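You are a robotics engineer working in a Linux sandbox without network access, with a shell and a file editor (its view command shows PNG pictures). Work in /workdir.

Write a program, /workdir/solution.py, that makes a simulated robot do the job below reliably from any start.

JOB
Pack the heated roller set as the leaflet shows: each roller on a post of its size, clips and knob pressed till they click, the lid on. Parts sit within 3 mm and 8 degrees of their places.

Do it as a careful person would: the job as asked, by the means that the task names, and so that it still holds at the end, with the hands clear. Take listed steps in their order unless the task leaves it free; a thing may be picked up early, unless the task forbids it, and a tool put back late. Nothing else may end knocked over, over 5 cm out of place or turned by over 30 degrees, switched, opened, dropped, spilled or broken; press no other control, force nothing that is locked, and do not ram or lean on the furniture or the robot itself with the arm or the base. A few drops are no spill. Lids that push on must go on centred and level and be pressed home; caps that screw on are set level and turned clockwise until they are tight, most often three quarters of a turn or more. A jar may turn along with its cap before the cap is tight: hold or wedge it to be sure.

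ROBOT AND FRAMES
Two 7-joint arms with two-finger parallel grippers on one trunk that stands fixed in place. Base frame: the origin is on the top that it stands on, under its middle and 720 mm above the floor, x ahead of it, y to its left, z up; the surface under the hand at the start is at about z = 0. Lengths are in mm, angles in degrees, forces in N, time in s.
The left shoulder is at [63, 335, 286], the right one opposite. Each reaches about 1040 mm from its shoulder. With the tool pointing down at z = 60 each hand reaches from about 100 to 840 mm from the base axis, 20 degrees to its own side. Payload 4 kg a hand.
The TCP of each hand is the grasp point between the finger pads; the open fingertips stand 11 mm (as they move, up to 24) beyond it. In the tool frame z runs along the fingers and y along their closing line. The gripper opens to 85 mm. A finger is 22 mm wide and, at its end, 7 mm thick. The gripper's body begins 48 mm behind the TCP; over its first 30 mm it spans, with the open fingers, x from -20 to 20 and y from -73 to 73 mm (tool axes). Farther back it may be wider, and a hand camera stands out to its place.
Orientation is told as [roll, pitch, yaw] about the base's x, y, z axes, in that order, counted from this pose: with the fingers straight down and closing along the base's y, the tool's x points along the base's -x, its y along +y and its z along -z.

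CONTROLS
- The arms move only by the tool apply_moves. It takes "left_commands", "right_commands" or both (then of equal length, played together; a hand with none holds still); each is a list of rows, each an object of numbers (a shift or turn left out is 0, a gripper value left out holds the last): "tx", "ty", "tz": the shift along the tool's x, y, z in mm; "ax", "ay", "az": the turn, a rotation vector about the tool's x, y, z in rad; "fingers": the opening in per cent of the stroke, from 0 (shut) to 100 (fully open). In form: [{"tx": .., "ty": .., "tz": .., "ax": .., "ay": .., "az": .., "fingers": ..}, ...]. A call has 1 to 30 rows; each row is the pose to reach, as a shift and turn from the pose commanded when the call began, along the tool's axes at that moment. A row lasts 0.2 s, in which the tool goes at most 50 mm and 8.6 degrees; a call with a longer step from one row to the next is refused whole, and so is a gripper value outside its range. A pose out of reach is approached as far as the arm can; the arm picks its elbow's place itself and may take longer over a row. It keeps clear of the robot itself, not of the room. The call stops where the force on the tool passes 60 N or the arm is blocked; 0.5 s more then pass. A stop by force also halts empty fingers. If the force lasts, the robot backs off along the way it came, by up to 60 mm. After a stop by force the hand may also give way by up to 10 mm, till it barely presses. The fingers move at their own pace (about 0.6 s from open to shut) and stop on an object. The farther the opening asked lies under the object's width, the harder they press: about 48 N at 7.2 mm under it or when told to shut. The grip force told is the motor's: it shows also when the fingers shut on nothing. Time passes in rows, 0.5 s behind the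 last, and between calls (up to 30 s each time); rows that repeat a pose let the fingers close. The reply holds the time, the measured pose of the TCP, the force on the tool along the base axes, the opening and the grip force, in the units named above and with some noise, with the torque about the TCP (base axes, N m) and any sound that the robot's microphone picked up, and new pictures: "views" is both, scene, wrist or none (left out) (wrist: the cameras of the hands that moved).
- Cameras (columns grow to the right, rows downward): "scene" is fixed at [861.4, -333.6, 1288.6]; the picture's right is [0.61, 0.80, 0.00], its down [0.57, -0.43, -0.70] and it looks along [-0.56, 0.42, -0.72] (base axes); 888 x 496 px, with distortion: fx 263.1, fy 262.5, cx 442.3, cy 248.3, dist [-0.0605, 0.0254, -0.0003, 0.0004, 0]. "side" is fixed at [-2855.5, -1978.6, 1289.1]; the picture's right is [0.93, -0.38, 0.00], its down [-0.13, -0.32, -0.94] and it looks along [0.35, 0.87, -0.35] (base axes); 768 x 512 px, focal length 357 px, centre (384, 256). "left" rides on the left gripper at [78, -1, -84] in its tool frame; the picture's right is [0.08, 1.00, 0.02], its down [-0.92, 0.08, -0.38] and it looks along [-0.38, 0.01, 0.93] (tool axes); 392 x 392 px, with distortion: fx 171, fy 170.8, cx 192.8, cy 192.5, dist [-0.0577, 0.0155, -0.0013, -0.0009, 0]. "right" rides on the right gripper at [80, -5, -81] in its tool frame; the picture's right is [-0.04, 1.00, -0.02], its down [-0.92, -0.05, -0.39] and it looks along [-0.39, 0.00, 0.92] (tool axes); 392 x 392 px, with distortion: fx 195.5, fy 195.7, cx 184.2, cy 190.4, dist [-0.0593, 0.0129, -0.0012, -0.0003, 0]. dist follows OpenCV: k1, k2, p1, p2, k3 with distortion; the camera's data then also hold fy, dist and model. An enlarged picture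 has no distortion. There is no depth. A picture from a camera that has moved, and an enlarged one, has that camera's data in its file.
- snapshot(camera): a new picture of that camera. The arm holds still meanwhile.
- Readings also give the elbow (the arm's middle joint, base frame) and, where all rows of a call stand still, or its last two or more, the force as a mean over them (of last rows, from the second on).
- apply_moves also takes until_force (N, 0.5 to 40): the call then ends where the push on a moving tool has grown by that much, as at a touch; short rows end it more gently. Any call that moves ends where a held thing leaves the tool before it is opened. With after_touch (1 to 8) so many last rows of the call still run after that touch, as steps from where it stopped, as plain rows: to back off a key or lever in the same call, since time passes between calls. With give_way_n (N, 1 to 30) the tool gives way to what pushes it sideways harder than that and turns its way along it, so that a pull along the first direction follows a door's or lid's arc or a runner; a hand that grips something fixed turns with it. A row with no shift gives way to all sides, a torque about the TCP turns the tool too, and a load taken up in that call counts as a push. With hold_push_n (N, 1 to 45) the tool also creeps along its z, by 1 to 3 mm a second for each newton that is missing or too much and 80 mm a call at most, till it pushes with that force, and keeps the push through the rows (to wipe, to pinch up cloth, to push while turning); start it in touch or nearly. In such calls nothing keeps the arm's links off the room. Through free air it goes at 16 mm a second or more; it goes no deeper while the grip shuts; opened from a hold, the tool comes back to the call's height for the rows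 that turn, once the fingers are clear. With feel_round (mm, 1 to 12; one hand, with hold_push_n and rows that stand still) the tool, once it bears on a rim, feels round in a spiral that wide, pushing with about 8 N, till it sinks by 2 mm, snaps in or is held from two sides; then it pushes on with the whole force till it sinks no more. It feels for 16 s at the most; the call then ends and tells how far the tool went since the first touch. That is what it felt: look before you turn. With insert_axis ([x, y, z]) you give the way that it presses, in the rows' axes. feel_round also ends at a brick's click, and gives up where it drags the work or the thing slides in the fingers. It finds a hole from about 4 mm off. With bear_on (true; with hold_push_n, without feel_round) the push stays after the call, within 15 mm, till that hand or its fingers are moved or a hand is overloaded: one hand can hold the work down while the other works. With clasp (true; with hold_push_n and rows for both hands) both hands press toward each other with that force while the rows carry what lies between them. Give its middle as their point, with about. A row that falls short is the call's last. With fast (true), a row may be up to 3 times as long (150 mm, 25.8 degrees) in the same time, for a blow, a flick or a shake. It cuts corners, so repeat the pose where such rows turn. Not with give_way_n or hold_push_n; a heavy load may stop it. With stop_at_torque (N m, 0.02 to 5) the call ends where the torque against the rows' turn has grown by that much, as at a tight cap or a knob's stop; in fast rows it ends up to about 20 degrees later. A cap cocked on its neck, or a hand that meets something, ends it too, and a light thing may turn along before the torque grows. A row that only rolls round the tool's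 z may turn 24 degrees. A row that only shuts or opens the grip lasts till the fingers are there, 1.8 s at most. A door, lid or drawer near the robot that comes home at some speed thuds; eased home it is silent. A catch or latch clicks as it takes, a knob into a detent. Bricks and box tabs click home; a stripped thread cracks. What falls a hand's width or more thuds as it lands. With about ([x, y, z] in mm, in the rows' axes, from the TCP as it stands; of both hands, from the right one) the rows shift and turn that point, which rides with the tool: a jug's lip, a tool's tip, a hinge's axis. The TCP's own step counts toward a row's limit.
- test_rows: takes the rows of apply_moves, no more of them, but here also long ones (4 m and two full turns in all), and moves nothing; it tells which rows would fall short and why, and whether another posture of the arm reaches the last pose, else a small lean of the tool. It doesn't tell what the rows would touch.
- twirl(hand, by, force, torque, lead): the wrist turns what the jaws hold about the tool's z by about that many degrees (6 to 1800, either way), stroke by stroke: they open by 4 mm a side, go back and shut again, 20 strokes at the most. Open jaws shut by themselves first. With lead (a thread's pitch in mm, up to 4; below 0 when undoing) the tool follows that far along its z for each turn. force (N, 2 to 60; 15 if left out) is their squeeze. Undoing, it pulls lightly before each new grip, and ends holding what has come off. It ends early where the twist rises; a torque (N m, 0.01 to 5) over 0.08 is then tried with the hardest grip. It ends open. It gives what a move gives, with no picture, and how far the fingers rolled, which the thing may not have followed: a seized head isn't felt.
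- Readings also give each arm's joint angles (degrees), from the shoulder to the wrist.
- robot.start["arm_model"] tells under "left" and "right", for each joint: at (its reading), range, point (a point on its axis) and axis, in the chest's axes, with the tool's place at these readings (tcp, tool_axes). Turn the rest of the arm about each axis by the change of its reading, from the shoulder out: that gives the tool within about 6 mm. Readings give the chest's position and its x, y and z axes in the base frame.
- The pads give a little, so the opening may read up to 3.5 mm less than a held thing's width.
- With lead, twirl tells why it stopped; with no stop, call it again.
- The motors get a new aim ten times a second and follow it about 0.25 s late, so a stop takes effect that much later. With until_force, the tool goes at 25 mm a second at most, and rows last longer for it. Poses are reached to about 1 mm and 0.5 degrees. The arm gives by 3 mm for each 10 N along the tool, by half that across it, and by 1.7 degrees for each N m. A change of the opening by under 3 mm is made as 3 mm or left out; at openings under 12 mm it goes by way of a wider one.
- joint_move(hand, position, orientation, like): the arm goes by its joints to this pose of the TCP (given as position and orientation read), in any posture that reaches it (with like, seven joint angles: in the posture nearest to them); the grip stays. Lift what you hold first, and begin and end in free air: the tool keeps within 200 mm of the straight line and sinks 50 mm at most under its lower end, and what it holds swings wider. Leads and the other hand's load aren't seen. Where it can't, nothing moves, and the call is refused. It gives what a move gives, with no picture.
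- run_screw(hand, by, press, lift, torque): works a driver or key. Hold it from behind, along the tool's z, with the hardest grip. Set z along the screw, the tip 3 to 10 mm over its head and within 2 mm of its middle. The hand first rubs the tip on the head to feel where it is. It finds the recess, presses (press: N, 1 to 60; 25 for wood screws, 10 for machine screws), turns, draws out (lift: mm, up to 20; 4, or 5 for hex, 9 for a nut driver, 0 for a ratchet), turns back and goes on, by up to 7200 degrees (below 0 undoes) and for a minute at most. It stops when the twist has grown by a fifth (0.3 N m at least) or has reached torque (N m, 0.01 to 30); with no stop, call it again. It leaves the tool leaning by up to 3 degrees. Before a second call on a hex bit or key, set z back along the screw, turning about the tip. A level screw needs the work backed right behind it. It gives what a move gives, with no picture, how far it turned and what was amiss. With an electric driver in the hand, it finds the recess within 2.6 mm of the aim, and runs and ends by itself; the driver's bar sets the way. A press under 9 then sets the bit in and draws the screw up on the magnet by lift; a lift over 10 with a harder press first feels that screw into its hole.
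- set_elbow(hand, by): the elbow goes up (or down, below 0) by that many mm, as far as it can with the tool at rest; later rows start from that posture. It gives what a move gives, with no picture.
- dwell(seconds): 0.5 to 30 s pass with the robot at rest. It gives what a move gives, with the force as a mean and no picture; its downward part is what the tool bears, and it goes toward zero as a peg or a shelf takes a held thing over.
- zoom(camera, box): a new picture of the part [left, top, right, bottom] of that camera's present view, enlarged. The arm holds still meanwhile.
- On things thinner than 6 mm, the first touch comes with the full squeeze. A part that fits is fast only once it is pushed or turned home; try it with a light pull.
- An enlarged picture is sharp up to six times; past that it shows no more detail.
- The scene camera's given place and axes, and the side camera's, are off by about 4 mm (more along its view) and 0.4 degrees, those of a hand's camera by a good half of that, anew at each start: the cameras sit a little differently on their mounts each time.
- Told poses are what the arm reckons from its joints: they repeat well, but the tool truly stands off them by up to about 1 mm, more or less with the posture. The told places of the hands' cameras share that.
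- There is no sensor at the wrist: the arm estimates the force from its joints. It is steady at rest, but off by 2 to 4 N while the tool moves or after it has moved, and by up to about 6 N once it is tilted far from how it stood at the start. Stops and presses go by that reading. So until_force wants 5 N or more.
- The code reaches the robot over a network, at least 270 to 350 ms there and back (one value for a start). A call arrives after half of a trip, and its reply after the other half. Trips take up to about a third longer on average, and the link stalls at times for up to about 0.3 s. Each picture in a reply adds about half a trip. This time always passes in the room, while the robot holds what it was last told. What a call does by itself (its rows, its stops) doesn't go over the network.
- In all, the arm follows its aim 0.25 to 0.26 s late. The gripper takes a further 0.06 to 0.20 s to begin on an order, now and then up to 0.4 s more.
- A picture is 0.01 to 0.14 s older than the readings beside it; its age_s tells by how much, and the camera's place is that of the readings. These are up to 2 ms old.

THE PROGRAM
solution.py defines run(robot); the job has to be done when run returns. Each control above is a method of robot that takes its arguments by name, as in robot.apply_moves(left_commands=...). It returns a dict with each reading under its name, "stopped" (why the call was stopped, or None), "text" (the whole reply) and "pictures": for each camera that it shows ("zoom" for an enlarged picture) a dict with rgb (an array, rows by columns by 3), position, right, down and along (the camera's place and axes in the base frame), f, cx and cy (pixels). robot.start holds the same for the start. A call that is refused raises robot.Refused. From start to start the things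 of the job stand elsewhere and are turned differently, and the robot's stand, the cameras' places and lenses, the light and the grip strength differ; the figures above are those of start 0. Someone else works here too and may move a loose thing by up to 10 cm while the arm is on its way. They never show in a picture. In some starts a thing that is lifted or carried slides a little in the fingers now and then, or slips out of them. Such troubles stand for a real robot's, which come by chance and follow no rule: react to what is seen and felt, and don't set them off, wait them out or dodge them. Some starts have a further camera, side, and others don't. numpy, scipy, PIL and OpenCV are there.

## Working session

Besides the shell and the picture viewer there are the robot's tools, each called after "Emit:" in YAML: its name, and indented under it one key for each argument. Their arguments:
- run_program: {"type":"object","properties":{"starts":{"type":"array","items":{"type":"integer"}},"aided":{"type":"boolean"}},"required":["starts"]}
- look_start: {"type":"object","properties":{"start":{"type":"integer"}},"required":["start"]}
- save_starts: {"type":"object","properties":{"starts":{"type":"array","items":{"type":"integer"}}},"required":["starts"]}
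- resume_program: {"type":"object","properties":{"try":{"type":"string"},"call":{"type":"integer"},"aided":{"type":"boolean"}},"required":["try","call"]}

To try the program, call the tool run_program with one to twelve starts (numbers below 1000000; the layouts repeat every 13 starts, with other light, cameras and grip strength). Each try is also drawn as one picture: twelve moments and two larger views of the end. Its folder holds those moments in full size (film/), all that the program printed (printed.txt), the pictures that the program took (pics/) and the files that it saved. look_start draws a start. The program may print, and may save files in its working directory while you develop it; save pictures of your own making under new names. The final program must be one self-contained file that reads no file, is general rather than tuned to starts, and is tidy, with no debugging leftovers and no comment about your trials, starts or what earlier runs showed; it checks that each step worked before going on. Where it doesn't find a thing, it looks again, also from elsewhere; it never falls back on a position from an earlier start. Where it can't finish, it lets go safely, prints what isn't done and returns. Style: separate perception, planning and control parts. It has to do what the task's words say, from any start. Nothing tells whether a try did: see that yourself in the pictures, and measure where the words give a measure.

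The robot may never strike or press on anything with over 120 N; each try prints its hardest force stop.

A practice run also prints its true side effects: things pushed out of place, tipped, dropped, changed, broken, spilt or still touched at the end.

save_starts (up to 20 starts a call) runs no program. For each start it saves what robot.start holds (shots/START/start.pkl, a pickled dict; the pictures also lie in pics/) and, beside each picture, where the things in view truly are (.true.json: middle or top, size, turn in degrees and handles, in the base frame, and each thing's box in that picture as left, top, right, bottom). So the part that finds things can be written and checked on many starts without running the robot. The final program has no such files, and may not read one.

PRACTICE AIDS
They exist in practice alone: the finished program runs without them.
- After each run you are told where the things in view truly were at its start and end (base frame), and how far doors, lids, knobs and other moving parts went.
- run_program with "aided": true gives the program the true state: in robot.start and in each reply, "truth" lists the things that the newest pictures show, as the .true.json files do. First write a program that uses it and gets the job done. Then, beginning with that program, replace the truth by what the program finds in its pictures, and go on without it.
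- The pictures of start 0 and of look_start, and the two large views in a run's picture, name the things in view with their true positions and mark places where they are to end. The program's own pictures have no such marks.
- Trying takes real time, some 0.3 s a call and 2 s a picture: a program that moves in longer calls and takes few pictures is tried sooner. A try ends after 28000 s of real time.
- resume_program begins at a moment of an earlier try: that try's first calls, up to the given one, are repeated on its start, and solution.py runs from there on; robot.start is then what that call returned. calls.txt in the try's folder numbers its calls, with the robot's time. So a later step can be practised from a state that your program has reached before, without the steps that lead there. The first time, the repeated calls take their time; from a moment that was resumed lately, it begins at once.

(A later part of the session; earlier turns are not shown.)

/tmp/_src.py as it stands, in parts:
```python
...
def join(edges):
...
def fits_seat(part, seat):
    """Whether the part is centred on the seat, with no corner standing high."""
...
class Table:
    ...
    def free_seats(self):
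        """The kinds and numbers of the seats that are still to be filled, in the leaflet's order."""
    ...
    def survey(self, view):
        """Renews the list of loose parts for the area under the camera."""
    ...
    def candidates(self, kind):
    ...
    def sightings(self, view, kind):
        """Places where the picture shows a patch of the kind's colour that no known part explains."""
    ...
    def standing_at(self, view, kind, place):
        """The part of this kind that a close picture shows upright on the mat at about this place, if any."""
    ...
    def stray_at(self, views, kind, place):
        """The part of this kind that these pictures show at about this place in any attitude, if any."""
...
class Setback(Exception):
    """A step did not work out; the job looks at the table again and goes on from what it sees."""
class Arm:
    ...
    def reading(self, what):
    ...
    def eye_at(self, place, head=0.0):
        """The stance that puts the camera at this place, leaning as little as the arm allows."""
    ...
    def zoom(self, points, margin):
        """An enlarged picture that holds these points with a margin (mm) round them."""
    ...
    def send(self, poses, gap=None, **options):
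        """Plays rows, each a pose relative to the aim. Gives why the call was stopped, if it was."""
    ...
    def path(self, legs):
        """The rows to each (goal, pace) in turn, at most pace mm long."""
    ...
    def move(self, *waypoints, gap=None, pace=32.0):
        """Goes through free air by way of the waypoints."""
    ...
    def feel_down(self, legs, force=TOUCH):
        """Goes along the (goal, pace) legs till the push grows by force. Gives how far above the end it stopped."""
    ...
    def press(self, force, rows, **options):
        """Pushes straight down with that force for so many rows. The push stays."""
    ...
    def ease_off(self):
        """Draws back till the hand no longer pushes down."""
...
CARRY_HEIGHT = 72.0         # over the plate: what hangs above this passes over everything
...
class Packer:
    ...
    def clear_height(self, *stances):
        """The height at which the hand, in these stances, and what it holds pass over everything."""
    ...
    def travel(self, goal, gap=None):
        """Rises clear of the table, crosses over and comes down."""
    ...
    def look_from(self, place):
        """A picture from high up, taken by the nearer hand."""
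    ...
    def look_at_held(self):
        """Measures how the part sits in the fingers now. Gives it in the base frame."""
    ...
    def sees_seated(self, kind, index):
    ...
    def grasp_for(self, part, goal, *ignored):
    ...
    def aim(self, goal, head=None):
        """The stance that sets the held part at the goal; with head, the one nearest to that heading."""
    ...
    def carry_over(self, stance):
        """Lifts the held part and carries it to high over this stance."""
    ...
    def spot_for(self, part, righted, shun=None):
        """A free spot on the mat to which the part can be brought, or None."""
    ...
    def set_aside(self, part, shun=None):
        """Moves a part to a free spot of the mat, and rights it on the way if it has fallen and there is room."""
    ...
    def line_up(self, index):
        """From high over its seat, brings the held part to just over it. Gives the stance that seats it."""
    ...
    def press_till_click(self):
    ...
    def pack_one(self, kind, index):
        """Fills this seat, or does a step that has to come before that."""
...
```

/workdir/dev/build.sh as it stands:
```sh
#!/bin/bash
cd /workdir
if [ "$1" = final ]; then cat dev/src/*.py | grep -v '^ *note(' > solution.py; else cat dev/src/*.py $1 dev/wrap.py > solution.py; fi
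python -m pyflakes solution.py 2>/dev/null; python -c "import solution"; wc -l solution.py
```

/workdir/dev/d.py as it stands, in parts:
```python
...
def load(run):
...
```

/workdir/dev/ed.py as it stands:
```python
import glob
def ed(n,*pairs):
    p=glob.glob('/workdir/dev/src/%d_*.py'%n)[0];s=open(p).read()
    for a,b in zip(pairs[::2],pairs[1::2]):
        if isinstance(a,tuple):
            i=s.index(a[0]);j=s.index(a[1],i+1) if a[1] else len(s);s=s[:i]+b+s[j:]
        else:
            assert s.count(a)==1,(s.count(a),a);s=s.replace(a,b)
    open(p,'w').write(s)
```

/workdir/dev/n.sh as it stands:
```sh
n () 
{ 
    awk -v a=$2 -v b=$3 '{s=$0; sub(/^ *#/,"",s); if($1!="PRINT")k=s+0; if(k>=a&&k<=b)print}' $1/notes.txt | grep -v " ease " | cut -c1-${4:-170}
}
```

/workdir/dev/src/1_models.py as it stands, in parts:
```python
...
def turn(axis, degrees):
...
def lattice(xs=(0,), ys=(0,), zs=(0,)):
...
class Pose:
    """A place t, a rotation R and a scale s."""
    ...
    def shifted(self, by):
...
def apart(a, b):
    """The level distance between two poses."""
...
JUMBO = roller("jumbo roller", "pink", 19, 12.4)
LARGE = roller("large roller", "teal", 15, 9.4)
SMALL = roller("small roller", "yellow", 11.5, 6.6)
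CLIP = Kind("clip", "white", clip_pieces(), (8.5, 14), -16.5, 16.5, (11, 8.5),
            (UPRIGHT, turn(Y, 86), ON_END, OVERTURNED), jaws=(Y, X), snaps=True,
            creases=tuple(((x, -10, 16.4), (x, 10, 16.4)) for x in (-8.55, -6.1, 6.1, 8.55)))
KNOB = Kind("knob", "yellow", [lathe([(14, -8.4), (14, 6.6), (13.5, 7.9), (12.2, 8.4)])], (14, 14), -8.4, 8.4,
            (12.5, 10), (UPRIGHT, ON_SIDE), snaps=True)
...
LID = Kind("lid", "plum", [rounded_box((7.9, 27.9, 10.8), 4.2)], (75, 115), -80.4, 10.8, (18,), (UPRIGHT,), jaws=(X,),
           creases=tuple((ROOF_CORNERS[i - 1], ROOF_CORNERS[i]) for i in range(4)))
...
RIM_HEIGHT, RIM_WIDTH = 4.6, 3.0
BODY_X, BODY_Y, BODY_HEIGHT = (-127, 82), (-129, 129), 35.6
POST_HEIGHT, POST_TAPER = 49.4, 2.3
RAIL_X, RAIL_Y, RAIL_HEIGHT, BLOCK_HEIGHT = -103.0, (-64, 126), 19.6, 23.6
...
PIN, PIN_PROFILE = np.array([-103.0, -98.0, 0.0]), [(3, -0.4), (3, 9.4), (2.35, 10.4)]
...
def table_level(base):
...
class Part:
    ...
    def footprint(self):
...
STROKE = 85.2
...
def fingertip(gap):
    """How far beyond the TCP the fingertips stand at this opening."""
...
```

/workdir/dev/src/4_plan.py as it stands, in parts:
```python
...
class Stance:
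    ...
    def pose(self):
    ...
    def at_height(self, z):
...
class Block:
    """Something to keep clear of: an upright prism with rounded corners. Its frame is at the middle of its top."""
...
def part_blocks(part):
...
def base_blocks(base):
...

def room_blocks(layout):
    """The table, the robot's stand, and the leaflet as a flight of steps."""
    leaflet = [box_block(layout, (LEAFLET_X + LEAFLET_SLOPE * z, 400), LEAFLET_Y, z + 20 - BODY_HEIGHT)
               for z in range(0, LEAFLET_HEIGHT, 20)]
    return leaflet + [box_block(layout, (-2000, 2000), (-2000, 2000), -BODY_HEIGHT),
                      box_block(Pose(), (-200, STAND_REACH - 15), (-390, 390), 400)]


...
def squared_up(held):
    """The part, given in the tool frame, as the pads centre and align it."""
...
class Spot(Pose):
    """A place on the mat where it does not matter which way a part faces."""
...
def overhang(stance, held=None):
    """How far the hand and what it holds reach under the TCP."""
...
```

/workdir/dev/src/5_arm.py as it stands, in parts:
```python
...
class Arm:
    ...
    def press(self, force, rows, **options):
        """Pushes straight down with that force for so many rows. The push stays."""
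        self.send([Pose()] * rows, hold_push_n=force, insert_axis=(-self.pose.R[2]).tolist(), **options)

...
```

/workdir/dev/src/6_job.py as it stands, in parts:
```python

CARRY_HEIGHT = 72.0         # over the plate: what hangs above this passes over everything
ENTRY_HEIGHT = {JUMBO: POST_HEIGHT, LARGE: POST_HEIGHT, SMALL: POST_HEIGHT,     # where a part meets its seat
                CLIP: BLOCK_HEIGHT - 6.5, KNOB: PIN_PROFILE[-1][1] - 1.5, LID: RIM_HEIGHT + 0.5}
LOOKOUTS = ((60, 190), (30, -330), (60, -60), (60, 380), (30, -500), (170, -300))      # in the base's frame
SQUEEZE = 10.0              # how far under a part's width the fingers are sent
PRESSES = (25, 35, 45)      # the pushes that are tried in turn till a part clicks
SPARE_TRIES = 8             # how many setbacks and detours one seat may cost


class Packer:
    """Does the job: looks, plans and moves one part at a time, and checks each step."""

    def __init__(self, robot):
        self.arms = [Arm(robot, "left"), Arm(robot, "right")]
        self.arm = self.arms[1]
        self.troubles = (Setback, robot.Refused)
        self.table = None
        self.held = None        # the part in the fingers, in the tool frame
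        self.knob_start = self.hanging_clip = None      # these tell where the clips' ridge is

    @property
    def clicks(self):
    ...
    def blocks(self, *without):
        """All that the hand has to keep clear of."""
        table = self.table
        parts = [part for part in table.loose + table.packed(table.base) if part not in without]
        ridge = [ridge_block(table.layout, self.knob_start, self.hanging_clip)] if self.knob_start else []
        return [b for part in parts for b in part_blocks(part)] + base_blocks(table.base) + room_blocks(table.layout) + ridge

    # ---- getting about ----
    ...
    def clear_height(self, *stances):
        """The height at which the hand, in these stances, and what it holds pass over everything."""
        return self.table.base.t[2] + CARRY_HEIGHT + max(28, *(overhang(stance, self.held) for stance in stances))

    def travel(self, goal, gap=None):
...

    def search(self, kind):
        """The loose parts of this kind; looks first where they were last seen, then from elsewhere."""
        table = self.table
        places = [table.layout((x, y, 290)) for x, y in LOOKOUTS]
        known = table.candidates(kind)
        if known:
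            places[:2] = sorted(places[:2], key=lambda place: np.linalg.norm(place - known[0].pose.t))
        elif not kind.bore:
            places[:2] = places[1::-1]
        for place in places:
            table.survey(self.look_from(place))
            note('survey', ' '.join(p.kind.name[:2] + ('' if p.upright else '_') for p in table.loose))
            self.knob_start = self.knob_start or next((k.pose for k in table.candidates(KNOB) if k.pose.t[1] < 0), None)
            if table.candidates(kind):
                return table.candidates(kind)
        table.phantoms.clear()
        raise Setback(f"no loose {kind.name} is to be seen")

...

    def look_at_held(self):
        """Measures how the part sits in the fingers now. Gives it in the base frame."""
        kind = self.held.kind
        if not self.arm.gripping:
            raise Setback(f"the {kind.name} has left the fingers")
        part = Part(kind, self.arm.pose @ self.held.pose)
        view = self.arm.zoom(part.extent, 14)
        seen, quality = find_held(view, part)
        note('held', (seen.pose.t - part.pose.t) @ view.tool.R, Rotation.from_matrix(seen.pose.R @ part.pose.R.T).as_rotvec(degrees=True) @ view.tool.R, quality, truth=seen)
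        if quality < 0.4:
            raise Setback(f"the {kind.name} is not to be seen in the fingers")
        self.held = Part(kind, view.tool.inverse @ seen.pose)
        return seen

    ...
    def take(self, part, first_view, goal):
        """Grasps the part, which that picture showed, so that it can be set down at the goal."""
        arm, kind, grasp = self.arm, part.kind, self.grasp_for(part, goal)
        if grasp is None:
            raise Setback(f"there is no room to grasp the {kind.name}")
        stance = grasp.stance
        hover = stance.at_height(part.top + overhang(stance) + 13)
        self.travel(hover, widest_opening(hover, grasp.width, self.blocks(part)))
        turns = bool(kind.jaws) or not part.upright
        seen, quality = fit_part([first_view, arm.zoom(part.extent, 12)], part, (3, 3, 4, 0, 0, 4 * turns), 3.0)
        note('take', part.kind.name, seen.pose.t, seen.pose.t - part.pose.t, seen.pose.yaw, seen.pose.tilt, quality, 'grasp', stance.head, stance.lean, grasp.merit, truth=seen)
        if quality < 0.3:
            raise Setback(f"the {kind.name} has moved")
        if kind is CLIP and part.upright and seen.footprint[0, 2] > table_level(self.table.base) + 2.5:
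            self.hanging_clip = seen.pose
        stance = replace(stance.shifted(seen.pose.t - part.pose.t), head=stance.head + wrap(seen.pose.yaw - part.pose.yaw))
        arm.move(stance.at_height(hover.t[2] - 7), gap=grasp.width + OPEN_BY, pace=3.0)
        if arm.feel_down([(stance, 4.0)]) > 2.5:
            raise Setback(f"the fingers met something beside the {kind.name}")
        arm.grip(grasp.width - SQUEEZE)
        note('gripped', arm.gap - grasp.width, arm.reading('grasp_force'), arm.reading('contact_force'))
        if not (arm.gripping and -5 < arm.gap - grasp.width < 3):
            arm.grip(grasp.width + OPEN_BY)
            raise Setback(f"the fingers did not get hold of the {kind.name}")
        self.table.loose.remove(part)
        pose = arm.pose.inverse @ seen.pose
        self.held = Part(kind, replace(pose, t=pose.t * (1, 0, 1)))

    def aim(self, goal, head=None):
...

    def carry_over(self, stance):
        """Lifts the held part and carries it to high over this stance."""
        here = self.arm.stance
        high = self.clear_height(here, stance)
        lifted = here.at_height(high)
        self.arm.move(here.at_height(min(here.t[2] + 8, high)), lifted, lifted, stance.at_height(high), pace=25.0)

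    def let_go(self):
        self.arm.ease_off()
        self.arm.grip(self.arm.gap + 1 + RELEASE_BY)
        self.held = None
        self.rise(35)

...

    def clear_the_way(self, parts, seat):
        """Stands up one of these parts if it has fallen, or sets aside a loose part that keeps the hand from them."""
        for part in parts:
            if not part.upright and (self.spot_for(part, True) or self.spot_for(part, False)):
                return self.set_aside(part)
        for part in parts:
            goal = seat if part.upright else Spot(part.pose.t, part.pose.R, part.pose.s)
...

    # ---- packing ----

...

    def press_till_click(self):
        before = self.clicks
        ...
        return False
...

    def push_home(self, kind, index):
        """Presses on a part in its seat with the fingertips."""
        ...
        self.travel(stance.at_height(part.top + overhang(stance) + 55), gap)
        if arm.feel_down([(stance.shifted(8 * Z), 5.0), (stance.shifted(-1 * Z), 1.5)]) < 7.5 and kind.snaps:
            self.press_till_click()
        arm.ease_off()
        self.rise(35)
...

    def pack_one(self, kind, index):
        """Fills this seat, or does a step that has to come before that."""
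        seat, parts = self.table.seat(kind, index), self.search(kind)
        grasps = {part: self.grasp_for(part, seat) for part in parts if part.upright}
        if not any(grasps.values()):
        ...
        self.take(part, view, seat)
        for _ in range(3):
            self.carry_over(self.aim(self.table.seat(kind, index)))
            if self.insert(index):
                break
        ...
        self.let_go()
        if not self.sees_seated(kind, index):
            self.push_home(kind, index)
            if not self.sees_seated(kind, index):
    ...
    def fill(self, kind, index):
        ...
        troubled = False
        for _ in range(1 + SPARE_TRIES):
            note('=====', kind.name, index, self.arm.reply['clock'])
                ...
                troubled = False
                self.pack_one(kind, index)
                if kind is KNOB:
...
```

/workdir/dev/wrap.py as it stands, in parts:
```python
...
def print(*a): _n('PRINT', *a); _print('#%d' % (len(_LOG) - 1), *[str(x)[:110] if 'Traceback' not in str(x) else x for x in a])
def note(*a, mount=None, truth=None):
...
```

```bash
cd /workdir/dev && cat > /tmp/e.py <<'EOF'
import sys; sys.path.insert(0,'/workdir/dev')
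from ed import ed
ed(4,'''def room_blocks(layout):''','''def fingertip_blocks(stance, gap):
    """These stand for the unseen thing that the fingertips met in this stance."""
    tips = stance.pose(lattice((0,), (-gap / 2 - 3.5, gap / 2 + 3.5), (fingertip(gap),)))
    return [Block(Pose(tip, turn(Z, stance.head)), (8, 3)) for tip in tips]


def room_blocks(layout):''')
ed(6,
('CARRY_HEIGHT = 72.0','class Packer'),'''CARRY_HEIGHT = 72.0         # over the plate: what hangs above this passes over everything
ENTRY_HEIGHT = {JUMBO: POST_HEIGHT, LARGE: POST_HEIGHT, SMALL: POST_HEIGHT,     # where a part meets its seat
                CLIP: BLOCK_HEIGHT - 6, KNOB: PIN_PROFILE[-1][1], LID: RIM_HEIGHT + 0.5}
SNAP_TRAVEL = 7.0           # from this far over its seat, a part that snaps needs a push
LOOKOUTS = ((60, 190), (30, -330), (60, -60), (60, 380), (30, -500), (170, -300))      # in the base's frame
SQUEEZE = 10.0              # how far under a part's width the fingers are sent
PRESSES = (25, 35, 45)      # the pushes that are tried in turn till a part clicks
SPARE_TRIES = 12            # how many setbacks and detours one seat may cost


''',
'''        self.knob_start = self.hanging_clip = None      # these tell where the clips' ridge is
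''','''        self.knob_start = self.hanging_clip = None      # these tell where the clips' ridge is
        self.felt = []          # blocks for what the fingers met unseen since they last took a part
''',
'''        return [b for part in parts for b in part_blocks(part)] + base_blocks(table.base) + room_blocks(table.layout) + ridge
''','''        fixed = base_blocks(table.base) + room_blocks(table.layout) + ridge + self.felt
        return [block for part in parts for block in part_blocks(part)] + fixed
''',
'''        return self.table.base.t[2] + CARRY_HEIGHT + max(28, *(overhang(stance, self.held) for stance in stances))
''','''        tops = [self.table.base.t[2] + CARRY_HEIGHT] + [part.top + 12 for part in self.table.loose]
        return max(tops) + max(28, *(overhang(stance, self.held) for stance in stances))
''',
('    def search(self, kind):','    def look_at_held'),'''    def lookouts(self, kind):
        """The places from which to look for this kind; first the one where it was last seen or is to be expected."""
        places, known = [self.table.layout((x, y, 290)) for x, y in LOOKOUTS], self.table.candidates(kind)
        if known:
            places[:2] = sorted(places[:2], key=lambda place: np.linalg.norm(place - known[0].pose.t))
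        elif not kind.bore:
            places[:2] = places[1::-1]
        return places

    def search(self, kind, thoroughly):
        """The loose parts of this kind. A thorough search goes on till none is missing, and gives a stray one alone."""
        table = self.table
        wanted = sum(other is kind for other, _ in table.free_seats()) if thoroughly else 1
        for lookout in self.lookouts(kind):
            view = self.look_from(lookout)
            table.survey(view)
            note('survey', ' '.join(p.kind.name[:2] + ('' if p.upright else '_') for p in table.loose))
            self.knob_start = self.knob_start or next((k.pose for k in table.candidates(KNOB) if k.pose.t[1] < 0), None)
            if len(table.candidates(kind)) >= wanted:
                break
            for place in table.sightings(view, kind)[:2 * thoroughly]:
                stray, _ = self.examine(kind, place)
                if stray:
                    return [stray]
        if not table.candidates(kind):
            table.phantoms.clear()
            raise Setback(f"no loose {kind.name} is to be seen")
        return table.candidates(kind)

    def examine(self, kind, place):
        """Looks closely for a part at this place, from three sides unless it plainly stands there.

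        Gives the part or None, and the picture from above.
        """
        table, views = self.table, []
        height = max(table.base.t[2], place[2] - 55) + 190
        around = place + (kind.radius + 95 * (kind is LID)) * lattice((-0.7, 0.7), (-0.7, 0.7), (-0.3, 0.3))
        for aside in (0, -80, 80):
            self.travel(self.arm.eye_at(np.r_[place[:2] + (10, aside), height]), STROKE)
            views.append(self.arm.zoom(around, 45 if aside else 32))
            part = None if aside else table.standing_at(views[0], kind, place)
            if part:
                break
        else:
            part = table.stray_at(views, kind, place)
        if part:
            table.loose.append(part)
        else:
            table.phantoms.append((kind, place))
        return part, views[0]

    def look_closer(self, part):
        """Gives the part as it is seen from close by, and the picture."""
        self.table.loose.remove(part)
        seen, view = self.examine(part.kind, part.pose.t)
        if seen is None:
            raise Setback(f"the {part.kind.name} is not where it seemed to be")
        return seen, view

''',
'''        if quality < 0.3:
            raise Setback(f"the {kind.name} has moved")
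        if kind is CLIP and part.upright and seen.footprint[0, 2] > table_level(self.table.base) + 2.5:
''','''        if quality < (0.3 if part.upright else 0.15):
            raise Setback(f"the {kind.name} has moved")
        if kind is CLIP and seen.pose.tilt < 1 and 2.5 < seen.footprint[0, 2] - table_level(self.table.base) < 8:
''',
'''> 2.5:
            raise Setback(f"the fingers met something beside the {kind.name}")
        arm.grip''','''> 2.5:
            self.felt += fingertip_blocks(arm.stance, arm.gap)
            raise Setback(f"the fingers met something beside the {kind.name}")
        arm.ease_off()
        arm.grip''',
'''-5 < arm.gap - grasp.width < 3)''','''(-5 if part.upright else -9) < arm.gap - grasp.width < 4)''',
'''        pose = arm.pose.inverse @ seen.pose
        self.held = Part(kind, replace(pose, t=pose.t * (1, 0, 1)))
''','''        self.held, self.felt = squared_up(Part(kind, arm.pose.inverse @ seen.pose)), []
''',
('    def carry_over(self, stance):','    def let_go'),'''    def carry_over(self, stance, *by_way_of):
        """Lifts the held part and carries it, over these places, to high over this stance."""
        here = self.arm.stance
        high = max(self.clear_height(here, stance), here.t[2] + 15)
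        stops = [here, here] + [replace(stance, t=place) for place in by_way_of] + [stance]
        self.arm.move(here.shifted(8 * Z), *[stop.at_height(high) for stop in stops], pace=25.0)

''',
('    def clear_the_way(self, parts, seat):','    # ---- packing'),'''    def in_the_way(self, part, goal):
        """The nearest loose parts, as few as will do, without which the part can be brought to the goal."""
        others = sorted((other for other in self.table.loose if other is not part), key=lambda o: apart(o.pose, part.pose))
        crowd = next((others[:n] for n in range(1, 7) if self.grasp_for(part, goal, *others[:n])), [])
        for other in crowd[:-1]:
            fewer = [one for one in crowd if one is not other]
            crowd = fewer if self.grasp_for(part, goal, *fewer) else crowd
        return crowd

    def clear_the_way(self, parts, seat):
        """Moves one of these parts to where it can be grasped better, or else a part that keeps the hand from it."""
        for part in parts:
            if self.spot_for(part, True) or self.spot_for(part, False):
                return self.set_aside(part)
        for part in parts:
            for other in self.in_the_way(part, seat if part.upright else Spot(part.pose.t, part.pose.R, part.pose.s)):
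                if self.spot_for(other, False, part.pose):
                    return self.set_aside(other, part.pose)
        self.felt = []
        self.set_aside(parts[0])

''',
('    def press_till_click(self):','    def push_home'),'''    def press_till_click(self, forces):
        before = self.clicks
        for force in forces:
            stopped = self.arm.press(force, 6)
            note('pressed', force, self.clicks, self.arm.pose.t, self.arm.reading('contact_force'))
            if stopped or self.clicks > before:
                return

    def insert(self, index):
        """Lowers the held part into its seat, pushing no harder than the grip bears. Tells whether it went in."""
        arm, kind, clicks = self.arm, self.held.kind, self.clicks
        stance, entry = self.line_up(index), ENTRY_HEIGHT[kind]
        heights = ((entry + 3, 1.5), (max(entry - 5, 3), 2.0), (3, 5.0), (-1, 1.5))
        caught = SNAP_TRAVEL if kind.snaps else 2.0
        for _ in range(2):
            legs = [(stance.shifted(z * Z), pace) for z, pace in heights if stance.t[2] + z < arm.pose.t[2]]
            if not legs or arm.feel_down(legs, 10.0) < caught + 1:
                break
            arm.press(12, 4, feel_round=3)
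            stance = replace(stance, t=np.r_[arm.pose.t[:2], stance.t[2]])
        went_in = arm.pose.t[2] - stance.t[2] < caught
        if went_in and kind.snaps and self.clicks == clicks:
            self.press_till_click([min(28.0, 0.72 * float(arm.reading("grasp_force")))])
        elif went_in and kind is LID:
            arm.press(12, 4)
        arm.ease_off()
        return fits_seat(self.look_at_held(), self.table.seat(kind, index)) if kind is LID else went_in

''',
'''kind.snaps:
            self.press_till_click()
''','''kind.snaps:
            self.press_till_click(PRESSES)
''',
'''1.5)]) < 7.5 and''','''1.5)]) < SNAP_TRAVEL + 1 and''',
('    def pack_one(self, kind, index):','        grasps = {'),'''    def pack_one(self, kind, index, thoroughly):
        """Fills this seat, or does a step that has to come before that."""
        seat, parts, clicks = self.table.seat(kind, index), self.search(kind, thoroughly), self.clicks
''',
'''        for _ in range(3):
            self.carry_over(self.aim(self.table.seat(kind, index)))
''','''        rail_end = [self.table.base((RAIL_X, BODY_Y[0] - 10, 0))]       # a clip that fell among the rollers would be lost
        for by_way_of in (rail_end * (kind is CLIP), [], []):
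            self.carry_over(self.aim(self.table.seat(kind, index)), *by_way_of)
''',
'''        if not self.sees_seated(kind, index):
            self.push_home''','''        if (kind.snaps and self.clicks == clicks) or not self.sees_seated(kind, index):
            self.push_home''',
'''        for _ in range(1 + SPARE_TRIES):''','''        for attempt in range(1 + SPARE_TRIES):''',
'''self.pack_one(kind, index)''','''self.pack_one(kind, index, attempt > 0)''',
)
ed(5,'''The push stays."""
        self.send([Pose()] * rows''','''The push stays. Gives why it was stopped, if it was."""
        return self.send([Pose()] * rows''')
EOF
python /tmp/e.py && ./build.sh; cd ../runs; grep -h -i "stop" 012_start11/notes.txt | cut -c1-260 | sort | uniq | awk 'NR%6==0' | head -20; cat ../dev/exp2.py | head -40
```

```text
1909 solution.py
   #390 714s stops so far: 2, the hardest at 60 N
   #398 728s stops so far: 4, the hardest at 60 N
   #404 745s stops so far: 4, the hardest at 60 N
   #413 766s stops so far: 4, the hardest at 60 N
   #423 783s stops so far: 4, the hardest at 60 N
   #431 795s stops so far: 6, the hardest at 60 N
   #437 808s stops so far: 6, the hardest at 60 N
   #446 824s stops so far: 6, the hardest at 60 N
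   #455 842s stops so far: 6, the hardest at 60 N
PRINT Setback with the large roller: stopped in row 11 (left hand): the held thing left the tool; the commanded pose is now the measured one
def run(robot):
    def show(t,r): print(t,r['right_position'],r['right_contact_force'],r['clock'],r.get('heard'))
    A=lambda rows,**k:robot.apply_moves(right_commands=rows,**k)
    ax=[0.1547,0.0052,0.988]
    up=lambda d:{'tx':-d*ax[0],'tz':-d*ax[2]}
    show('start',robot.start)
    show('press20',A([{}]*6,hold_push_n=20,insert_axis=ax))
    show('dwell',robot.dwell(seconds=1))
    show('still',A([{}]*2))
    for i in range(4): show('up1',A([up(1)]*2))
    show('press32',A([{}]*8,hold_push_n=32,insert_axis=ax))
    show('dwell',robot.dwell(seconds=1))
    show('press32',A([{}]*8,hold_push_n=32,insert_axis=ax))
    show('dwell',robot.dwell(seconds=1))
    show('open',A([{'fingers':32}]))
    show('still',A([{}]*2))
    for i in range(5): show('up3',A([up(3)]*2))
    show('up',A([up(12*i) for i in range(1,5)]))
```

```bash
cd /workdir/dev && python - <<'EOF'
import pickle
L=pickle.load(open('/workdir/runs/012_start11/log.pkl','rb'))
for i,(n,kw,r) in enumerate(L):
    if 'hold_push_n' in kw: print(i,kw['hold_push_n'],repr(r.get('stopped'))[:150],r.get('heard'))
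print(L[0][2]['truth'][:3])
EOF
```

```text
279 25 None None
280 35 None snap
302 25 None None
303 35 None snap
324 25 None None
325 35 None snap
346 25 None None
347 35 None snap
383 25 None None
384 35 'stopped in row 6 (right hand): the force on the tool passed its limit at 60 N (the readings are from after the stop); the commanded pose is now the m None
385 45 'stopped in row 4 (right hand): the force on the tool passed its limit at 60 N (the readings are from after the stop); the commanded pose is now the m None
393 25 None None
394 35 'stopped in row 6 (right hand): the force on the tool passed its limit at 60 N (the readings are from after the stop); the commanded pose is now the m None
395 45 'stopped in row 4 (right hand): the force on the tool passed its limit at 60 N (the readings are from after the stop); the commanded pose is now the m None
424 25 None None
425 35 'stopped in row 5 (right hand): the force on the tool passed its limit at 60 N (the readings are from after the stop); the commanded pose is now the m None
426 45 'stopped in row 4 (right hand): the force on the tool passed its limit at 60 N (the readings are from after the stop); the commanded pose is now the m None
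433 25 None None
434 35 None snap
454 12 None None
[{'name': 'jumbo heated roller', 'centre': [245.0, 410.0, 40.0], 'size': [38.0, 38.0, 60.0], 'yaw': 116.0, 'tilt': 0, 'foot_top_z': [10.0, 70.0]}, {'name': 'jumbo heated roller', 'centre': [286.0, 317.0, 40.0], 'size': [38.0, 38.0, 60.0], 'yaw': -67.0, 'tilt': 0, 'foot_top_z': [10.0, 70.0]}, {'name': 'jumbo heated roller', 'centre': [385.0, 406.0, 40.0], 'size': [38.0, 38.0, 60.0], 'yaw': 71.0, 'tilt': 0, 'foot_top_z': [10.0, 70.0]}]
```

Emit:
run_program:
  starts: [3,4,7,11]
  aided: true

```text
start 3: the program ran to its end; ended at 699 s after 392 calls; force stops 1, the hardest at 60 N; side effects: none; picture: runs/013_start3/film.png
truly, at the start (base frame, mm): jumbo heated roller middle [215.0, 437.0, 32.0], turned 56.0 degrees; jumbo heated roller middle [285.0, 362.0, 32.0], turned -69.0 degrees; jumbo heated roller middle [342.0, 457.0, 32.0], turned 170.0 degrees; jumbo heated roller middle [391.0, 470.0, 32.0], turned -12.0 degrees; large heated roller middle [210.0, 354.0, 32.0], turned 26.0 degrees; large heated roller middle [259.0, 467.0, 32.0], turned -5.0 degrees; large heated roller middle [359.0, 350.0, 32.0], turned 91.0 degrees; large heated roller middle [401.0, 352.0, 32.0], turned 116.0 degrees; small heated roller middle [227.0, 391.0, 32.0], turned 178.0 degrees; small heated roller middle [267.0, 416.0, 32.0], turned -147.0 degrees; small heated roller middle [322.0, 417.0, 32.0], turned -85.0 degrees; small heated roller middle [409.0, 408.0, 32.0], turned 154.0 degrees; roller set lid middle [435.0, -200.0, 47.0], turned 98.0 degrees; butterfly clip middle [309.0, -130.0, 23.0], turned -83.0 degrees; butterfly clip middle [315.0, -178.0, 23.0], turned 97.0 degrees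; butterfly clip middle [321.0, -226.0, 23.0], turned -83.0 degrees
truly, at the end (base frame, mm): jumbo heated roller middle [343.0, 269.0, 68.0], turned -34.0 degrees; jumbo heated roller middle [350.0, 213.0, 68.0], turned -98.0 degrees; jumbo heated roller middle [358.0, 157.0, 68.0], turned 121.0 degrees; jumbo heated roller middle [366.0, 101.0, 68.0], turned 22.0 degrees; large heated roller middle [293.0, 262.0, 68.0], turned -24.0 degrees; large heated roller middle [301.0, 207.0, 68.0], turned -6.0 degrees; large heated roller middle [309.0, 151.0, 68.0], turned 68.0 degrees; large heated roller middle [316.0, 95.0, 68.0], turned 113.0 degrees; small heated roller middle [250.0, 256.0, 68.0], turned 178.0 degrees; small heated roller middle [257.0, 201.0, 68.0], turned -149.0 degrees; small heated roller middle [272.0, 89.0, 68.0], turned -68.0 degrees; small heated roller middle [265.0, 145.0, 68.0], turned -165.0 degrees; roller set lid middle [310.0, 179.0, 83.0], turned 98.0 degrees; butterfly clip middle [201.0, 219.0, 60.0], turned -83.0 degrees; butterfly clip middle [212.0, 131.0, 60.0], turned 97.0 degrees; butterfly clip middle [207.0, 175.0, 60.0], turned -82.0 degrees
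#30 Setback with the jumbo roller: stopped in row 19 (left hand): the held thing left the tool; the commanded pose
#392 The set is packed.

start 4: the program ran to its end; ended at 680 s after 382 calls; force stops 0; side effects: none; picture: runs/013_start4/film.png
truly, at the start (base frame, mm): jumbo heated roller middle [223.0, 446.0, 41.0], turned -6.0 degrees; jumbo heated roller middle [276.0, 351.0, 41.0], turned 108.0 degrees; jumbo heated roller middle [349.0, 458.0, 41.0], turned 72.0 degrees; jumbo heated roller middle [405.0, 470.0, 41.0], turned 28.0 degrees; large heated roller middle [214.0, 364.0, 41.0], turned 80.0 degrees; large heated roller middle [304.0, 459.0, 41.0], turned 148.0 degrees; large heated roller middle [348.0, 354.0, 41.0], turned 175.0 degrees; large heated roller middle [402.0, 348.0, 41.0], turned -80.0 degrees; small heated roller middle [232.0, 403.0, 41.0], turned 169.0 degrees; small heated roller middle [295.0, 407.0, 41.0], turned 115.0 degrees; small heated roller middle [339.0, 401.0, 41.0], turned -176.0 degrees; small heated roller middle [436.0, 409.0, 41.0], turned 117.0 degrees; roller set lid middle [414.0, -229.0, 56.0], turned 94.0 degrees; butterfly clip middle [289.0, -138.0, 33.0], turned 94.0 degrees; butterfly clip middle [292.0, -188.0, 33.0], turned -86.0 degrees; butterfly clip middle [296.0, -237.0, 33.0], turned -86.0 degrees
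truly, at the end (base frame, mm): jumbo heated roller middle [349.0, 262.0, 77.0], turned -107.0 degrees; jumbo heated roller middle [353.0, 206.0, 77.0], turned 79.0 degrees; jumbo heated roller middle [357.0, 151.0, 77.0], turned 46.0 degrees; jumbo heated roller middle [361.0, 94.0, 77.0], turned 22.0 degrees; large heated roller middle [299.0, 259.0, 77.0], turned 62.0 degrees; large heated roller middle [311.0, 91.0, 77.0], turned 149.0 degrees; large heated roller middle [303.0, 203.0, 77.0], turned -165.0 degrees; large heated roller middle [307.0, 147.0, 77.0], turned -80.0 degrees; small heated roller middle [255.0, 256.0, 77.0], turned 167.0 degrees; small heated roller middle [267.0, 88.0, 77.0], turned 114.0 degrees; small heated roller middle [262.0, 144.0, 77.0], turned -176.0 degrees; small heated roller middle [259.0, 199.0, 77.0], turned -113.0 degrees; roller set lid middle [310.0, 175.0, 92.0], turned 94.0 degrees; butterfly clip middle [203.0, 222.0, 69.0], turned 94.0 degrees; butterfly clip middle [200.0, 266.0, 69.0], turned -86.0 degrees; butterfly clip middle [206.0, 178.0, 69.0], turned -86.0 degrees
#44 Setback with the jumbo roller: the jumbo roller has moved
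#382 The set is packed.

start 7: the program ran to its end; ended at 755 s after 402 calls; force stops 0; side effects: none; picture: runs/013_start7/film.png
truly, at the start (base frame, mm): jumbo heated roller middle [229.0, 434.0, 35.0], turned 166.0 degrees; jumbo heated roller middle [306.0, 354.0, 35.0], turned 57.0 degrees; jumbo heated roller middle [368.0, 448.0, 35.0], turned 59.0 degrees; jumbo heated roller middle [442.0, 462.0, 35.0], turned -152.0 degrees; large heated roller middle [249.0, 360.0, 35.0], turned 150.0 degrees; large heated roller middle [292.0, 448.0, 35.0], turned 39.0 degrees; large heated roller middle [361.0, 358.0, 35.0], turned 77.0 degrees; large heated roller middle [419.0, 349.0, 35.0], turned -96.0 degrees; small heated roller middle [269.0, 412.0, 35.0], turned -27.0 degrees; small heated roller middle [332.0, 406.0, 35.0], turned -74.0 degrees; small heated roller middle [368.0, 400.0, 35.0], turned -37.0 degrees; small heated roller middle [427.0, 418.0, 35.0], turned -174.0 degrees; roller set lid middle [423.0, -232.0, 51.0], turned 93.0 degrees; butterfly clip middle [299.0, -141.0, 27.0], turned 93.0 degrees; butterfly clip middle [302.0, -190.0, 27.0], turned -87.0 degrees; butterfly clip middle [305.0, -239.0, 27.0], turned 93.0 degrees
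truly, at the end (base frame, mm): jumbo heated roller middle [363.0, 258.0, 71.0], turned 125.0 degrees; jumbo heated roller middle [373.0, 90.0, 71.0], turned 58.0 degrees; jumbo heated roller middle [370.0, 146.0, 71.0], turned 69.0 degrees; jumbo heated roller middle [367.0, 202.0, 71.0], turned 128.0 degrees; large heated roller middle [313.0, 255.0, 71.0], turned 159.0 degrees; large heated roller middle [320.0, 143.0, 71.0], turned 23.0 degrees; large heated roller middle [317.0, 200.0, 71.0], turned 48.0 degrees; large heated roller middle [323.0, 88.0, 71.0], turned -97.0 degrees; small heated roller middle [270.0, 253.0, 71.0], turned -23.0 degrees; small heated roller middle [278.0, 85.0, 71.0], turned -66.0 degrees; small heated roller middle [275.0, 141.0, 71.0], turned -31.0 degrees; small heated roller middle [272.0, 197.0, 71.0], turned -156.0 degrees; roller set lid middle [324.0, 172.0, 87.0], turned 93.0 degrees; butterfly clip middle [214.0, 264.0, 64.0], turned 93.0 degrees; butterfly clip middle [217.0, 219.0, 64.0], turned -87.0 degrees; butterfly clip middle [220.0, 175.0, 64.0], turned 93.0 degrees
#402 The set is packed.

start 11: the program ran to its end; ended at 759 s after 411 calls; force stops 0; side effects: none; picture: runs/013_start11/film.png
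truly, at the start (base frame, mm): jumbo heated roller middle [245.0, 410.0, 40.0], turned 116.0 degrees; jumbo heated roller middle [286.0, 317.0, 40.0], turned -67.0 degrees; jumbo heated roller middle [385.0, 406.0, 40.0], turned 71.0 degrees; jumbo heated roller middle [432.0, 424.0, 40.0], turned 80.0 degrees; large heated roller middle [236.0, 320.0, 40.0], turned 118.0 degrees; large heated roller middle [329.0, 419.0, 40.0], turned 40.0 degrees; large heated roller middle [362.0, 322.0, 40.0], turned -152.0 degrees; large heated roller middle [429.0, 322.0, 40.0], turned 5.0 degrees; small heated roller middle [229.0, 360.0, 40.0], turned 81.0 degrees; small heated roller middle [326.0, 353.0, 40.0], turned 139.0 degrees; small heated roller middle [361.0, 366.0, 40.0], turned 107.0 degrees; small heated roller middle [426.0, 362.0, 40.0], turned -101.0 degrees; roller set lid middle [367.0, -277.0, 55.0], turned 87.0 degrees; butterfly clip middle [252.0, -176.0, 32.0], turned -92.0 degrees; butterfly clip middle [250.0, -225.0, 32.0], turned -92.0 degrees; butterfly clip middle [249.0, -274.0, 32.0], turned -93.0 degrees
truly, at the end (base frame, mm): jumbo heated roller middle [350.0, 215.0, 76.0], turned 127.0 degrees; jumbo heated roller middle [348.0, 160.0, 76.0], turned -37.0 degrees; jumbo heated roller middle [345.0, 47.0, 76.0], turned 62.0 degrees; jumbo heated roller middle [347.0, 103.0, 76.0], turned 81.0 degrees; large heated roller middle [300.0, 217.0, 76.0], turned 158.0 degrees; large heated roller middle [295.0, 49.0, 76.0], turned 40.0 degrees; large heated roller middle [297.0, 105.0, 76.0], turned -112.0 degrees; large heated roller middle [297.0, 161.0, 76.0], turned 55.0 degrees; small heated roller middle [255.0, 218.0, 76.0], turned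 80.0 degrees; small heated roller middle [251.0, 50.0, 76.0], turned 139.0 degrees; small heated roller middle [252.0, 107.0, 76.0], turned 112.0 degrees; small heated roller middle [254.0, 162.0, 76.0], turned -102.0 degrees; roller set lid middle [302.0, 133.0, 91.0], turned 88.0 degrees; butterfly clip middle [201.0, 189.0, 68.0], turned -92.0 degrees; butterfly clip middle [202.0, 234.0, 68.0], turned -92.0 degrees; butterfly clip middle [198.0, 100.0, 68.0], turned -92.0 degrees
#411 The set is packed.
```

```bash
cd /workdir/runs && . ../dev/n.sh; n 013_start3 20 75 200; echo; n 013_start4 36 52 200
```

```text
#20 drift [ 15.3 -11.2  24.5 128.2   5.   62.2   6.5]
#22 survey ju ju ju ju la la la la sm sm sm sm
#26 take jumbo roller [390.71 469.38  31.27] [ 0.02  0.05 -0.01] -0.0 0.0 0.845 grasp -20.0 0 15.76 | vs truth [-0.29 -0.62 -0.73] -12.0 0
#28 felt [-0.01 -0.08 -0.07] [ 0.6  1.3 -0.1]
#29 gripped -0.364 37.6 [0.6 1.2 0.3]
   #30 80s heard: thud | stopped in row 19 (left hand): the held thing left the tool; the commanded pose is now the measured one
PRINT Setback with the jumbo roller: stopped in row 19 (left hand): the held thing left the tool; the commanded pose is now the measured one
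#30 ===== jumbo roller 0 79.9
#33 base [-0.41 -0.22  0.17] 0.037 0.914
#34 drift [  9.4 -10.5  19.9 128.    3.6  62.1   8.2]
#36 survey ju ju ju ju la la la la sm sm sm sm
#40 take jumbo roller [420.24 234.32  31.21] [ 0.    0.04 -0.13] 0.0 0.0 0.855 grasp -10.0 0 15.88 | vs truth [-0.76 -0.68 -0.79] 20.0 0
#42 felt [ 0.46  0.38 -0.3 ] [0.  1.2 1.5]
#43 gripped -1.564 46.2 [-1.   1.3  1.8]
#45 held [-0.12 -0.5  -0.31] [-0.4   0.24  0.01] 0.806 | vs truth [-0.88 -0.04 -0.69] 29.0 1
#46 base [0.33 0.01 0.3 ] -0.045 0.852
#47 felt [-0.11  0.86 -0.1 ] [0.4 0.  1.2]
#48 held [ 0.   -0.17 -0.47] [-0.11 -0.06  0.  ] 0.785 | vs truth [ 0.24  0.24 -0.07] 29.0 1
#48 place 0.0 0.351 [364.37 101.27  68.16]
#49 felt [1.07 0.09 1.75] [2.8 2.4 3.3]
#53 seated? 0.86 0.976
#53 fits? jumbo roller [ 0.4  -0.11 -1.33] 0.0 -0.0 -1.332
#53 ===== jumbo roller 1 117.2
#55 survey ju ju ju la la la la sm sm sm sm
#59 take jumbo roller [341.59 455.99  31.3 ] [-0.03  0.06 -0.07] -0.0 0.0 0.855 grasp 20.0 0 15.4 | vs truth [-0.41 -1.01 -0.7 ] 170.0 0
#61 felt [-0.39 -0.09  0.  ] [-0.5  1.4  0.5]
#62 gripped -1.264 46.0 [-0.4  1.4  0.6]
#64 held [0.02 0.28 0.18] [-0.17 -0.05  0.  ] 0.842 | vs truth [-0.42  0.59 -0.17] 119.0 0
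#65 base [ 0.13  0.11 -0.44] -0.003 0.726
#66 felt [-0.19 -0.31  0.38] [0.6 0.5 0.4]
#67 held [ 0.02 -0.05  0.09] [-0.02  0.09 -0.01] 0.842 | vs truth [ 0.26 -0.31  0.41] 119.0 0
#67 place -30.0 -0.131 [357.29 156.92  67.72]
#68 felt [-0.19 -0.2   1.06] [0.  2.2 4.5]
#72 seated? 0.84 0.93
#72 fits? jumbo roller [-0.62  0.37 -0.67] 0.0 -0.0 -0.668
#72 ===== jumbo roller 2 149.4
#74 survey ju ju la la la la sm sm sm sm

#37 seated? 0.82 0.999
#37 fits? jumbo roller [ 0.17 -0.26 -0.78] 0.0 -0.0 -0.779
#37 ===== jumbo roller 1 90.7
#38 drift [ 24.8 -10.5  30.6 125.3   5.6  63.7   2.6]
#40 survey ju ju ju la la la la sm sm sm kn
#44 take jumbo roller [348.23 457.47  41.44] [ 0.  0. -0.] 0.0 0.0 0.13 grasp 0.0 0 15.64
PRINT Setback with the jumbo roller: the jumbo roller has moved
#44 ===== jumbo roller 1 102.7
#47 base [0.13 0.35 0.39] 0.09 0.863
#49 survey ju ju ju la la la la sm sm sm kn_
```

```bash
cd /workdir/runs && for r in 013_start3 013_start7; do awk '/===== clip 3/{p=1} p' $r/notes.txt | grep -v " ease " | cut -c1-200; echo; done
```

```text
#325 ===== clip 3 579.7
#327 survey kn cl li
#331 take clip [ 314.82 -178.17   23.71] [-0.05  0.18 -0.67] 7.311 0.0 0.886 grasp 7.359 0 13.315 | vs truth [-0.18 -0.17  0.71] 97.0 0
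#333 felt [-0.22 -0.13 -0.24] [1.7 0.2 1.7]
#334 gripped -0.0 40.7 [ 1.6 -0.1  2.1]
#336 held [0.14 0.03 0.23] [-0.01 -0.55  0.05] 0.976 | vs truth [-0.51  0.09 -0.32] 98.0 0
#337 base [ 0.89 -1.08  0.85] -1.073 0.881
#338 felt [ 0.18 -0.11 -0.68] [ 0.3 -0.1 -1. ]
#339 held [-0.03 -0.47 -0.06] [0.03 0.19 0.09] 0.912 | vs truth [-0.4  -0.43  0.43] 97.0 0
#339 place 7.01 -0.465 [212.61 131.07  61.46]
#340 felt [ 0.33 -0.34  1.08] [ 0.7 -0.1  2.8]
   #341 608s heard: snap
#341 pressed 28.0 4 [212.2 130.9  90.2] [-2.3 -9.1 27.6]
#346 seated? 0.984 0.971
#346 fits? clip [-0.15 -0.46 -1.12] 0.0 -0.0 -1.116
#346 ===== knob 0 613.7
#348 survey kn li
#350 socket 0.018 1.0
#352 take knob [ 337.36 -328.43   10.91] [-0.01 -0.1   1.28] 0.0 0.0 0.942 grasp 80.0 -16 9.999
#354 felt [ 0.48  0.52 -0.4 ] [0.6 0.6 0.1]
#355 gripped -0.473 39.1 [0.7 0.6 0.5]
#357 held [-0.05  0.4  -0.09] [-0.03 -0.   -0.02] 0.988
#358 base [-0.46  0.03  0.46] 0.264 0.814
#359 felt [-0.03  0.04  0.18] [ 0.6  0.6 -0.9]
#360 held [-0.04  0.01 -0.07] [-0.01  0.01 -0.02] 0.988
#360 place 50.0 -15.941 [220.34  68.16  48.72]
#361 felt [0.13 0.25 1.35] [ 1.6 -0.7  2.5]
   #362 647s heard: snap | stops so far: 1, the hardest at 60 N | stopped in row 6 (right hand): the force on the tool passed its limit at 60 N (the readings are from after the stop); the commanded po
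#362 pressed 28.0 5 [218.6  65.4  63.8] [1.7 0.9 0. ]
   #363 649s stops so far: 1, the hardest at 60 N
   #364 651s stops so far: 1, the hardest at 60 N
#365 seated? 0.983 0.808
#365 fits? knob [ 0.13  0.11 -1.28] 0.0 0.0 -1.281
#365 ===== lid 0 651.1
   #366 654s stops so far: 1, the hardest at 60 N
#366 drift [ 59.7   4.   24.4 115.5  -2.1  60.4 -34.5]
   #367 656s stops so far: 1, the hardest at 60 N
#368 survey li
   #369 659s stops so far: 1, the hardest at 60 N
   #371 663s stops so far: 1, the hardest at 60 N
#372 take lid [ 434.84 -199.93   80.86] [0.27 0.37 0.61] 8.288 0.0 0.832 grasp -81.801 0 14.026 | vs truth [-0.16  0.07 -0.64] 98.0 0
   #373 665s stops so far: 1, the hardest at 60 N
   #374 667s stops so far: 1, the hardest at 60 N
#374 felt [-0.54 -0.27 -0.01] [2.1 0.3 0.4]
   #375 668s stops so far: 1, the hardest at 60 N
#375 gripped 0.2 44.9 [ 2.  -0.1  0.1]
   #376 674s stops so far: 1, the hardest at 60 N
#377 held [ 0.35 -0.14 -1.09] [ 0.04 -1.18 -0.05] 0.747 | vs truth [ 0.69  0.24 -0.06] 97.0 0
#378 base [ 0.1   0.25 -0.06] 0.19 0.813
   #379 678s stops so far: 1, the hardest at 60 N
#379 felt [ 0.01 -0.08  0.22] [ 1.2  0.1 -1.2]
#380 held [ 0.1  -0.26  0.04] [-0.21 -0.02  0.26] 0.778 | vs truth [ 0.46  0.55 -0.96] 97.0 1
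#380 place -82.644 -0.954 [310.22 178.65 119.26]
   #381 682s stops so far: 1, the hardest at 60 N
#381 felt [0.05 0.75 0.71] [ 1.   0.6 -1.9]
   #382 684s stops so far: 1, the hardest at 60 N
   #383 685s stops so far: 1, the hardest at 60 N
   #384 686s stops so far: 1, the hardest at 60 N
#385 held [ 0.23 -0.34 -0.35] [-0.07 -0.52  0.04] 0.78 | vs truth [ 0.73  0.7  -0.48] 98.0 0
#385 fits? lid [-0.49  0.05 -1.24] 0.794 -0.136 0.549
   #386 688s stops so far: 1, the hardest at 60 N
   #387 689s stops so far: 1, the hardest at 60 N
#388 seated? 0.938 1.0
#388 fits? lid [ 0.02  0.2  -2.45] 0.124 -0.122 -2.195
   #389 691s stops so far: 1, the hardest at 60 N
   #390 692s stops so far: 1, the hardest at 60 N
   #391 698s stops so far: 1, the hardest at 60 N
   #392 699s stops so far: 1, the hardest at 60 N
PRINT The set is packed.

#305 ===== clip 3 561.4
#308 survey kn cl li
#312 take clip [ 307.08 -287.43   27.  ] [-0.07  0.29 -0.92] 3.409 0.0 0.941 grasp 3.325 0 13.42 | vs truth [0.08 0.57 0.  ] 93.0 0
#314 felt [-0.58 -0.47  0.06] [ 0.4 -0.5 -0.2]
#315 gripped 0.0 42.6 [-0.8 -0.4 -0.7]
#317 held [-0.08  0.12 -0.15] [ 0.1  -0.01 -0.27] 0.968 | vs truth [-0.37 -0.04  0.56] 94.0 0
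#318 base [-0.37  0.02 -0.46] -0.225 0.769
#319 felt [-0.07 -0.3  -0.9 ] [ 1.1  3.1 -0.1]
#320 held [ 0.03 -0.2   0.04] [ 0.06 -0.06 -0.06] 0.929 | vs truth [-0.74  0.13  0.17] 93.0 0
#320 place 2.802 -0.2 [221.22 131.22  63.5 ]
#321 felt [ 0.02 -0.17  2.06] [0.4 0.3 4.2]
   #322 593s heard: snap
#322 pressed 28.0 4 [220.7 130.6  93.2] [-2.7 -8.2 28.9]
#327 seated? 0.984 0.988
#327 fits? clip [ 0.48 -0.09  0.14] 0.0 -0.0 0.145
#327 ===== knob 0 598.5
#329 survey kn li
#331 aside lid [ 422.19 -231.61   84.72] 0.0 [ 462.32 -160.61   86.39] 0.0
#333 take lid [ 422.17 -231.41   84.5 ] [-0.02  0.2  -0.21] 3.419 0.0 0.885 grasp -86.794 0 13.919 | vs truth [-0.83  0.59 -1.  ] 93.0 0
#335 felt [0.23 0.31 0.05] [-0.7  0.4  2.5]
#336 gripped 0.3 42.3 [-0.5  0.3  3.2]
#338 held [-0.09 -0.12 -0.83] [ 0.08 -0.76  0.17] 0.841 | vs truth [-0.47  0.36  0.24] 93.0 0
#340 felt [ 0.01 -0.33  1.21] [ 0.8 -0.8 -0.1]
#342 ===== knob 0 632.5
#344 survey kn
#346 socket 0.006 1.0
#348 take knob [ 323.55 -332.33   13.2 ] [ 0.03 -0.03  0.29] -0.0 0.0 0.892 grasp -20.0 8 14.2
#350 felt [0.14 0.17 0.2 ] [-0.4  0.7  1.4]
#351 gripped -0.073 40.8 [-0.3  0.2  2.2]
#353 held [0.04 0.06 0.09] [0.01 0.06 0.  ] 0.963
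#354 base [-0.59 -0.04 -0.03] 0.409 0.845
#355 felt [-0.04 -0.22 -0.82] [0.  0.3 2.8]
#356 held [0.03 0.46 0.07] [-0.01  0.04  0.01] 0.845
#356 place 50.0 7.881 [224.76  67.57  50.27]
   #357 660s stopped in row 9 (right hand): the force on the tool changed by as much as was asked; the commanded pose now lies on the row's line, as far along as the tool got
#357 felt [ 0.36  0.42 10.59] [0.3 1.7 1.3]
   #358 673s the right tool went since the first touch: [-0.6, -1.9, -9.5] | stopped in row 4 (right hand): it sank and bears again, or is held from two sides; the commanded pose is now the measured o
#359 felt [0.3  0.3  1.09] [-0.3  1.8  1.5]
   #360 676s heard: snap
#360 pressed 28.0 5 [226.9  70.   65.9] [-1.2 -1.9 25.4]
#365 seated? 0.958 0.526
#365 fits? knob [0.4  0.52 0.34] 0.0 0.0 0.345
#365 ===== lid 0 681.2
#367 survey 
#370 survey 
#371 drift [ 20.3   8.  -23.2 110.6   3.5  62.1 -44.8]
#373 survey 
#374 drift [-19.3   4.7  28.8 114.   -2.7  61.9  49.5]
#376 survey 
#378 drift [ 31.7  -6.9  28.2 123.4   3.9  62.8  -5.6]
#380 survey li
#384 take lid [ 462.6  -160.67   84.26] [0.02 0.04 0.35] 3.504 0.0 0.856 grasp -86.464 0 13.924 | vs truth [-0.4   1.33 -1.24] 94.0 0
#386 felt [-0.1  -0.13 -1.01] [-0.7  2.3  0.5]
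#387 gripped 0.3 42.2 [ 0.2  1.7 -0.7]
#389 held [ 0.15  0.06 -2.25] [ 0.1  -1.01  0.08] 0.827 | vs truth [-0.32 -0.51  0.61] 93.0 0
#390 base [1.38 0.03 1.02] -0.205 0.836
#391 felt [ 0.01  0.04 -0.52] [-0.2  1.5 -0.2]
#392 held [-0.21 -0.25 -0.38] [ 0.05 -0.12  0.1 ] 0.86 | vs truth [-0.82  0.03  0.34] 93.0 1
#392 place -86.614 -0.696 [322.97 171.71 121.89]
#393 felt [ 0.08 -0.01  1.15] [-3.2  0.9  0.7]
#396 held [-0.15  0.23 -0.27] [ 0.09 -0.12 -0.18] 0.833 | vs truth [-1.07 -0.03 -0.29] 93.0 0
#396 fits? lid [-0.04  0.26 -0.68] 0.593 0.073 0.697
#399 seated? 0.926 1.0
#399 fits? lid [-0.01  0.44 -1.25] 0.154 -0.031 -0.984
PRINT The set is packed.
```

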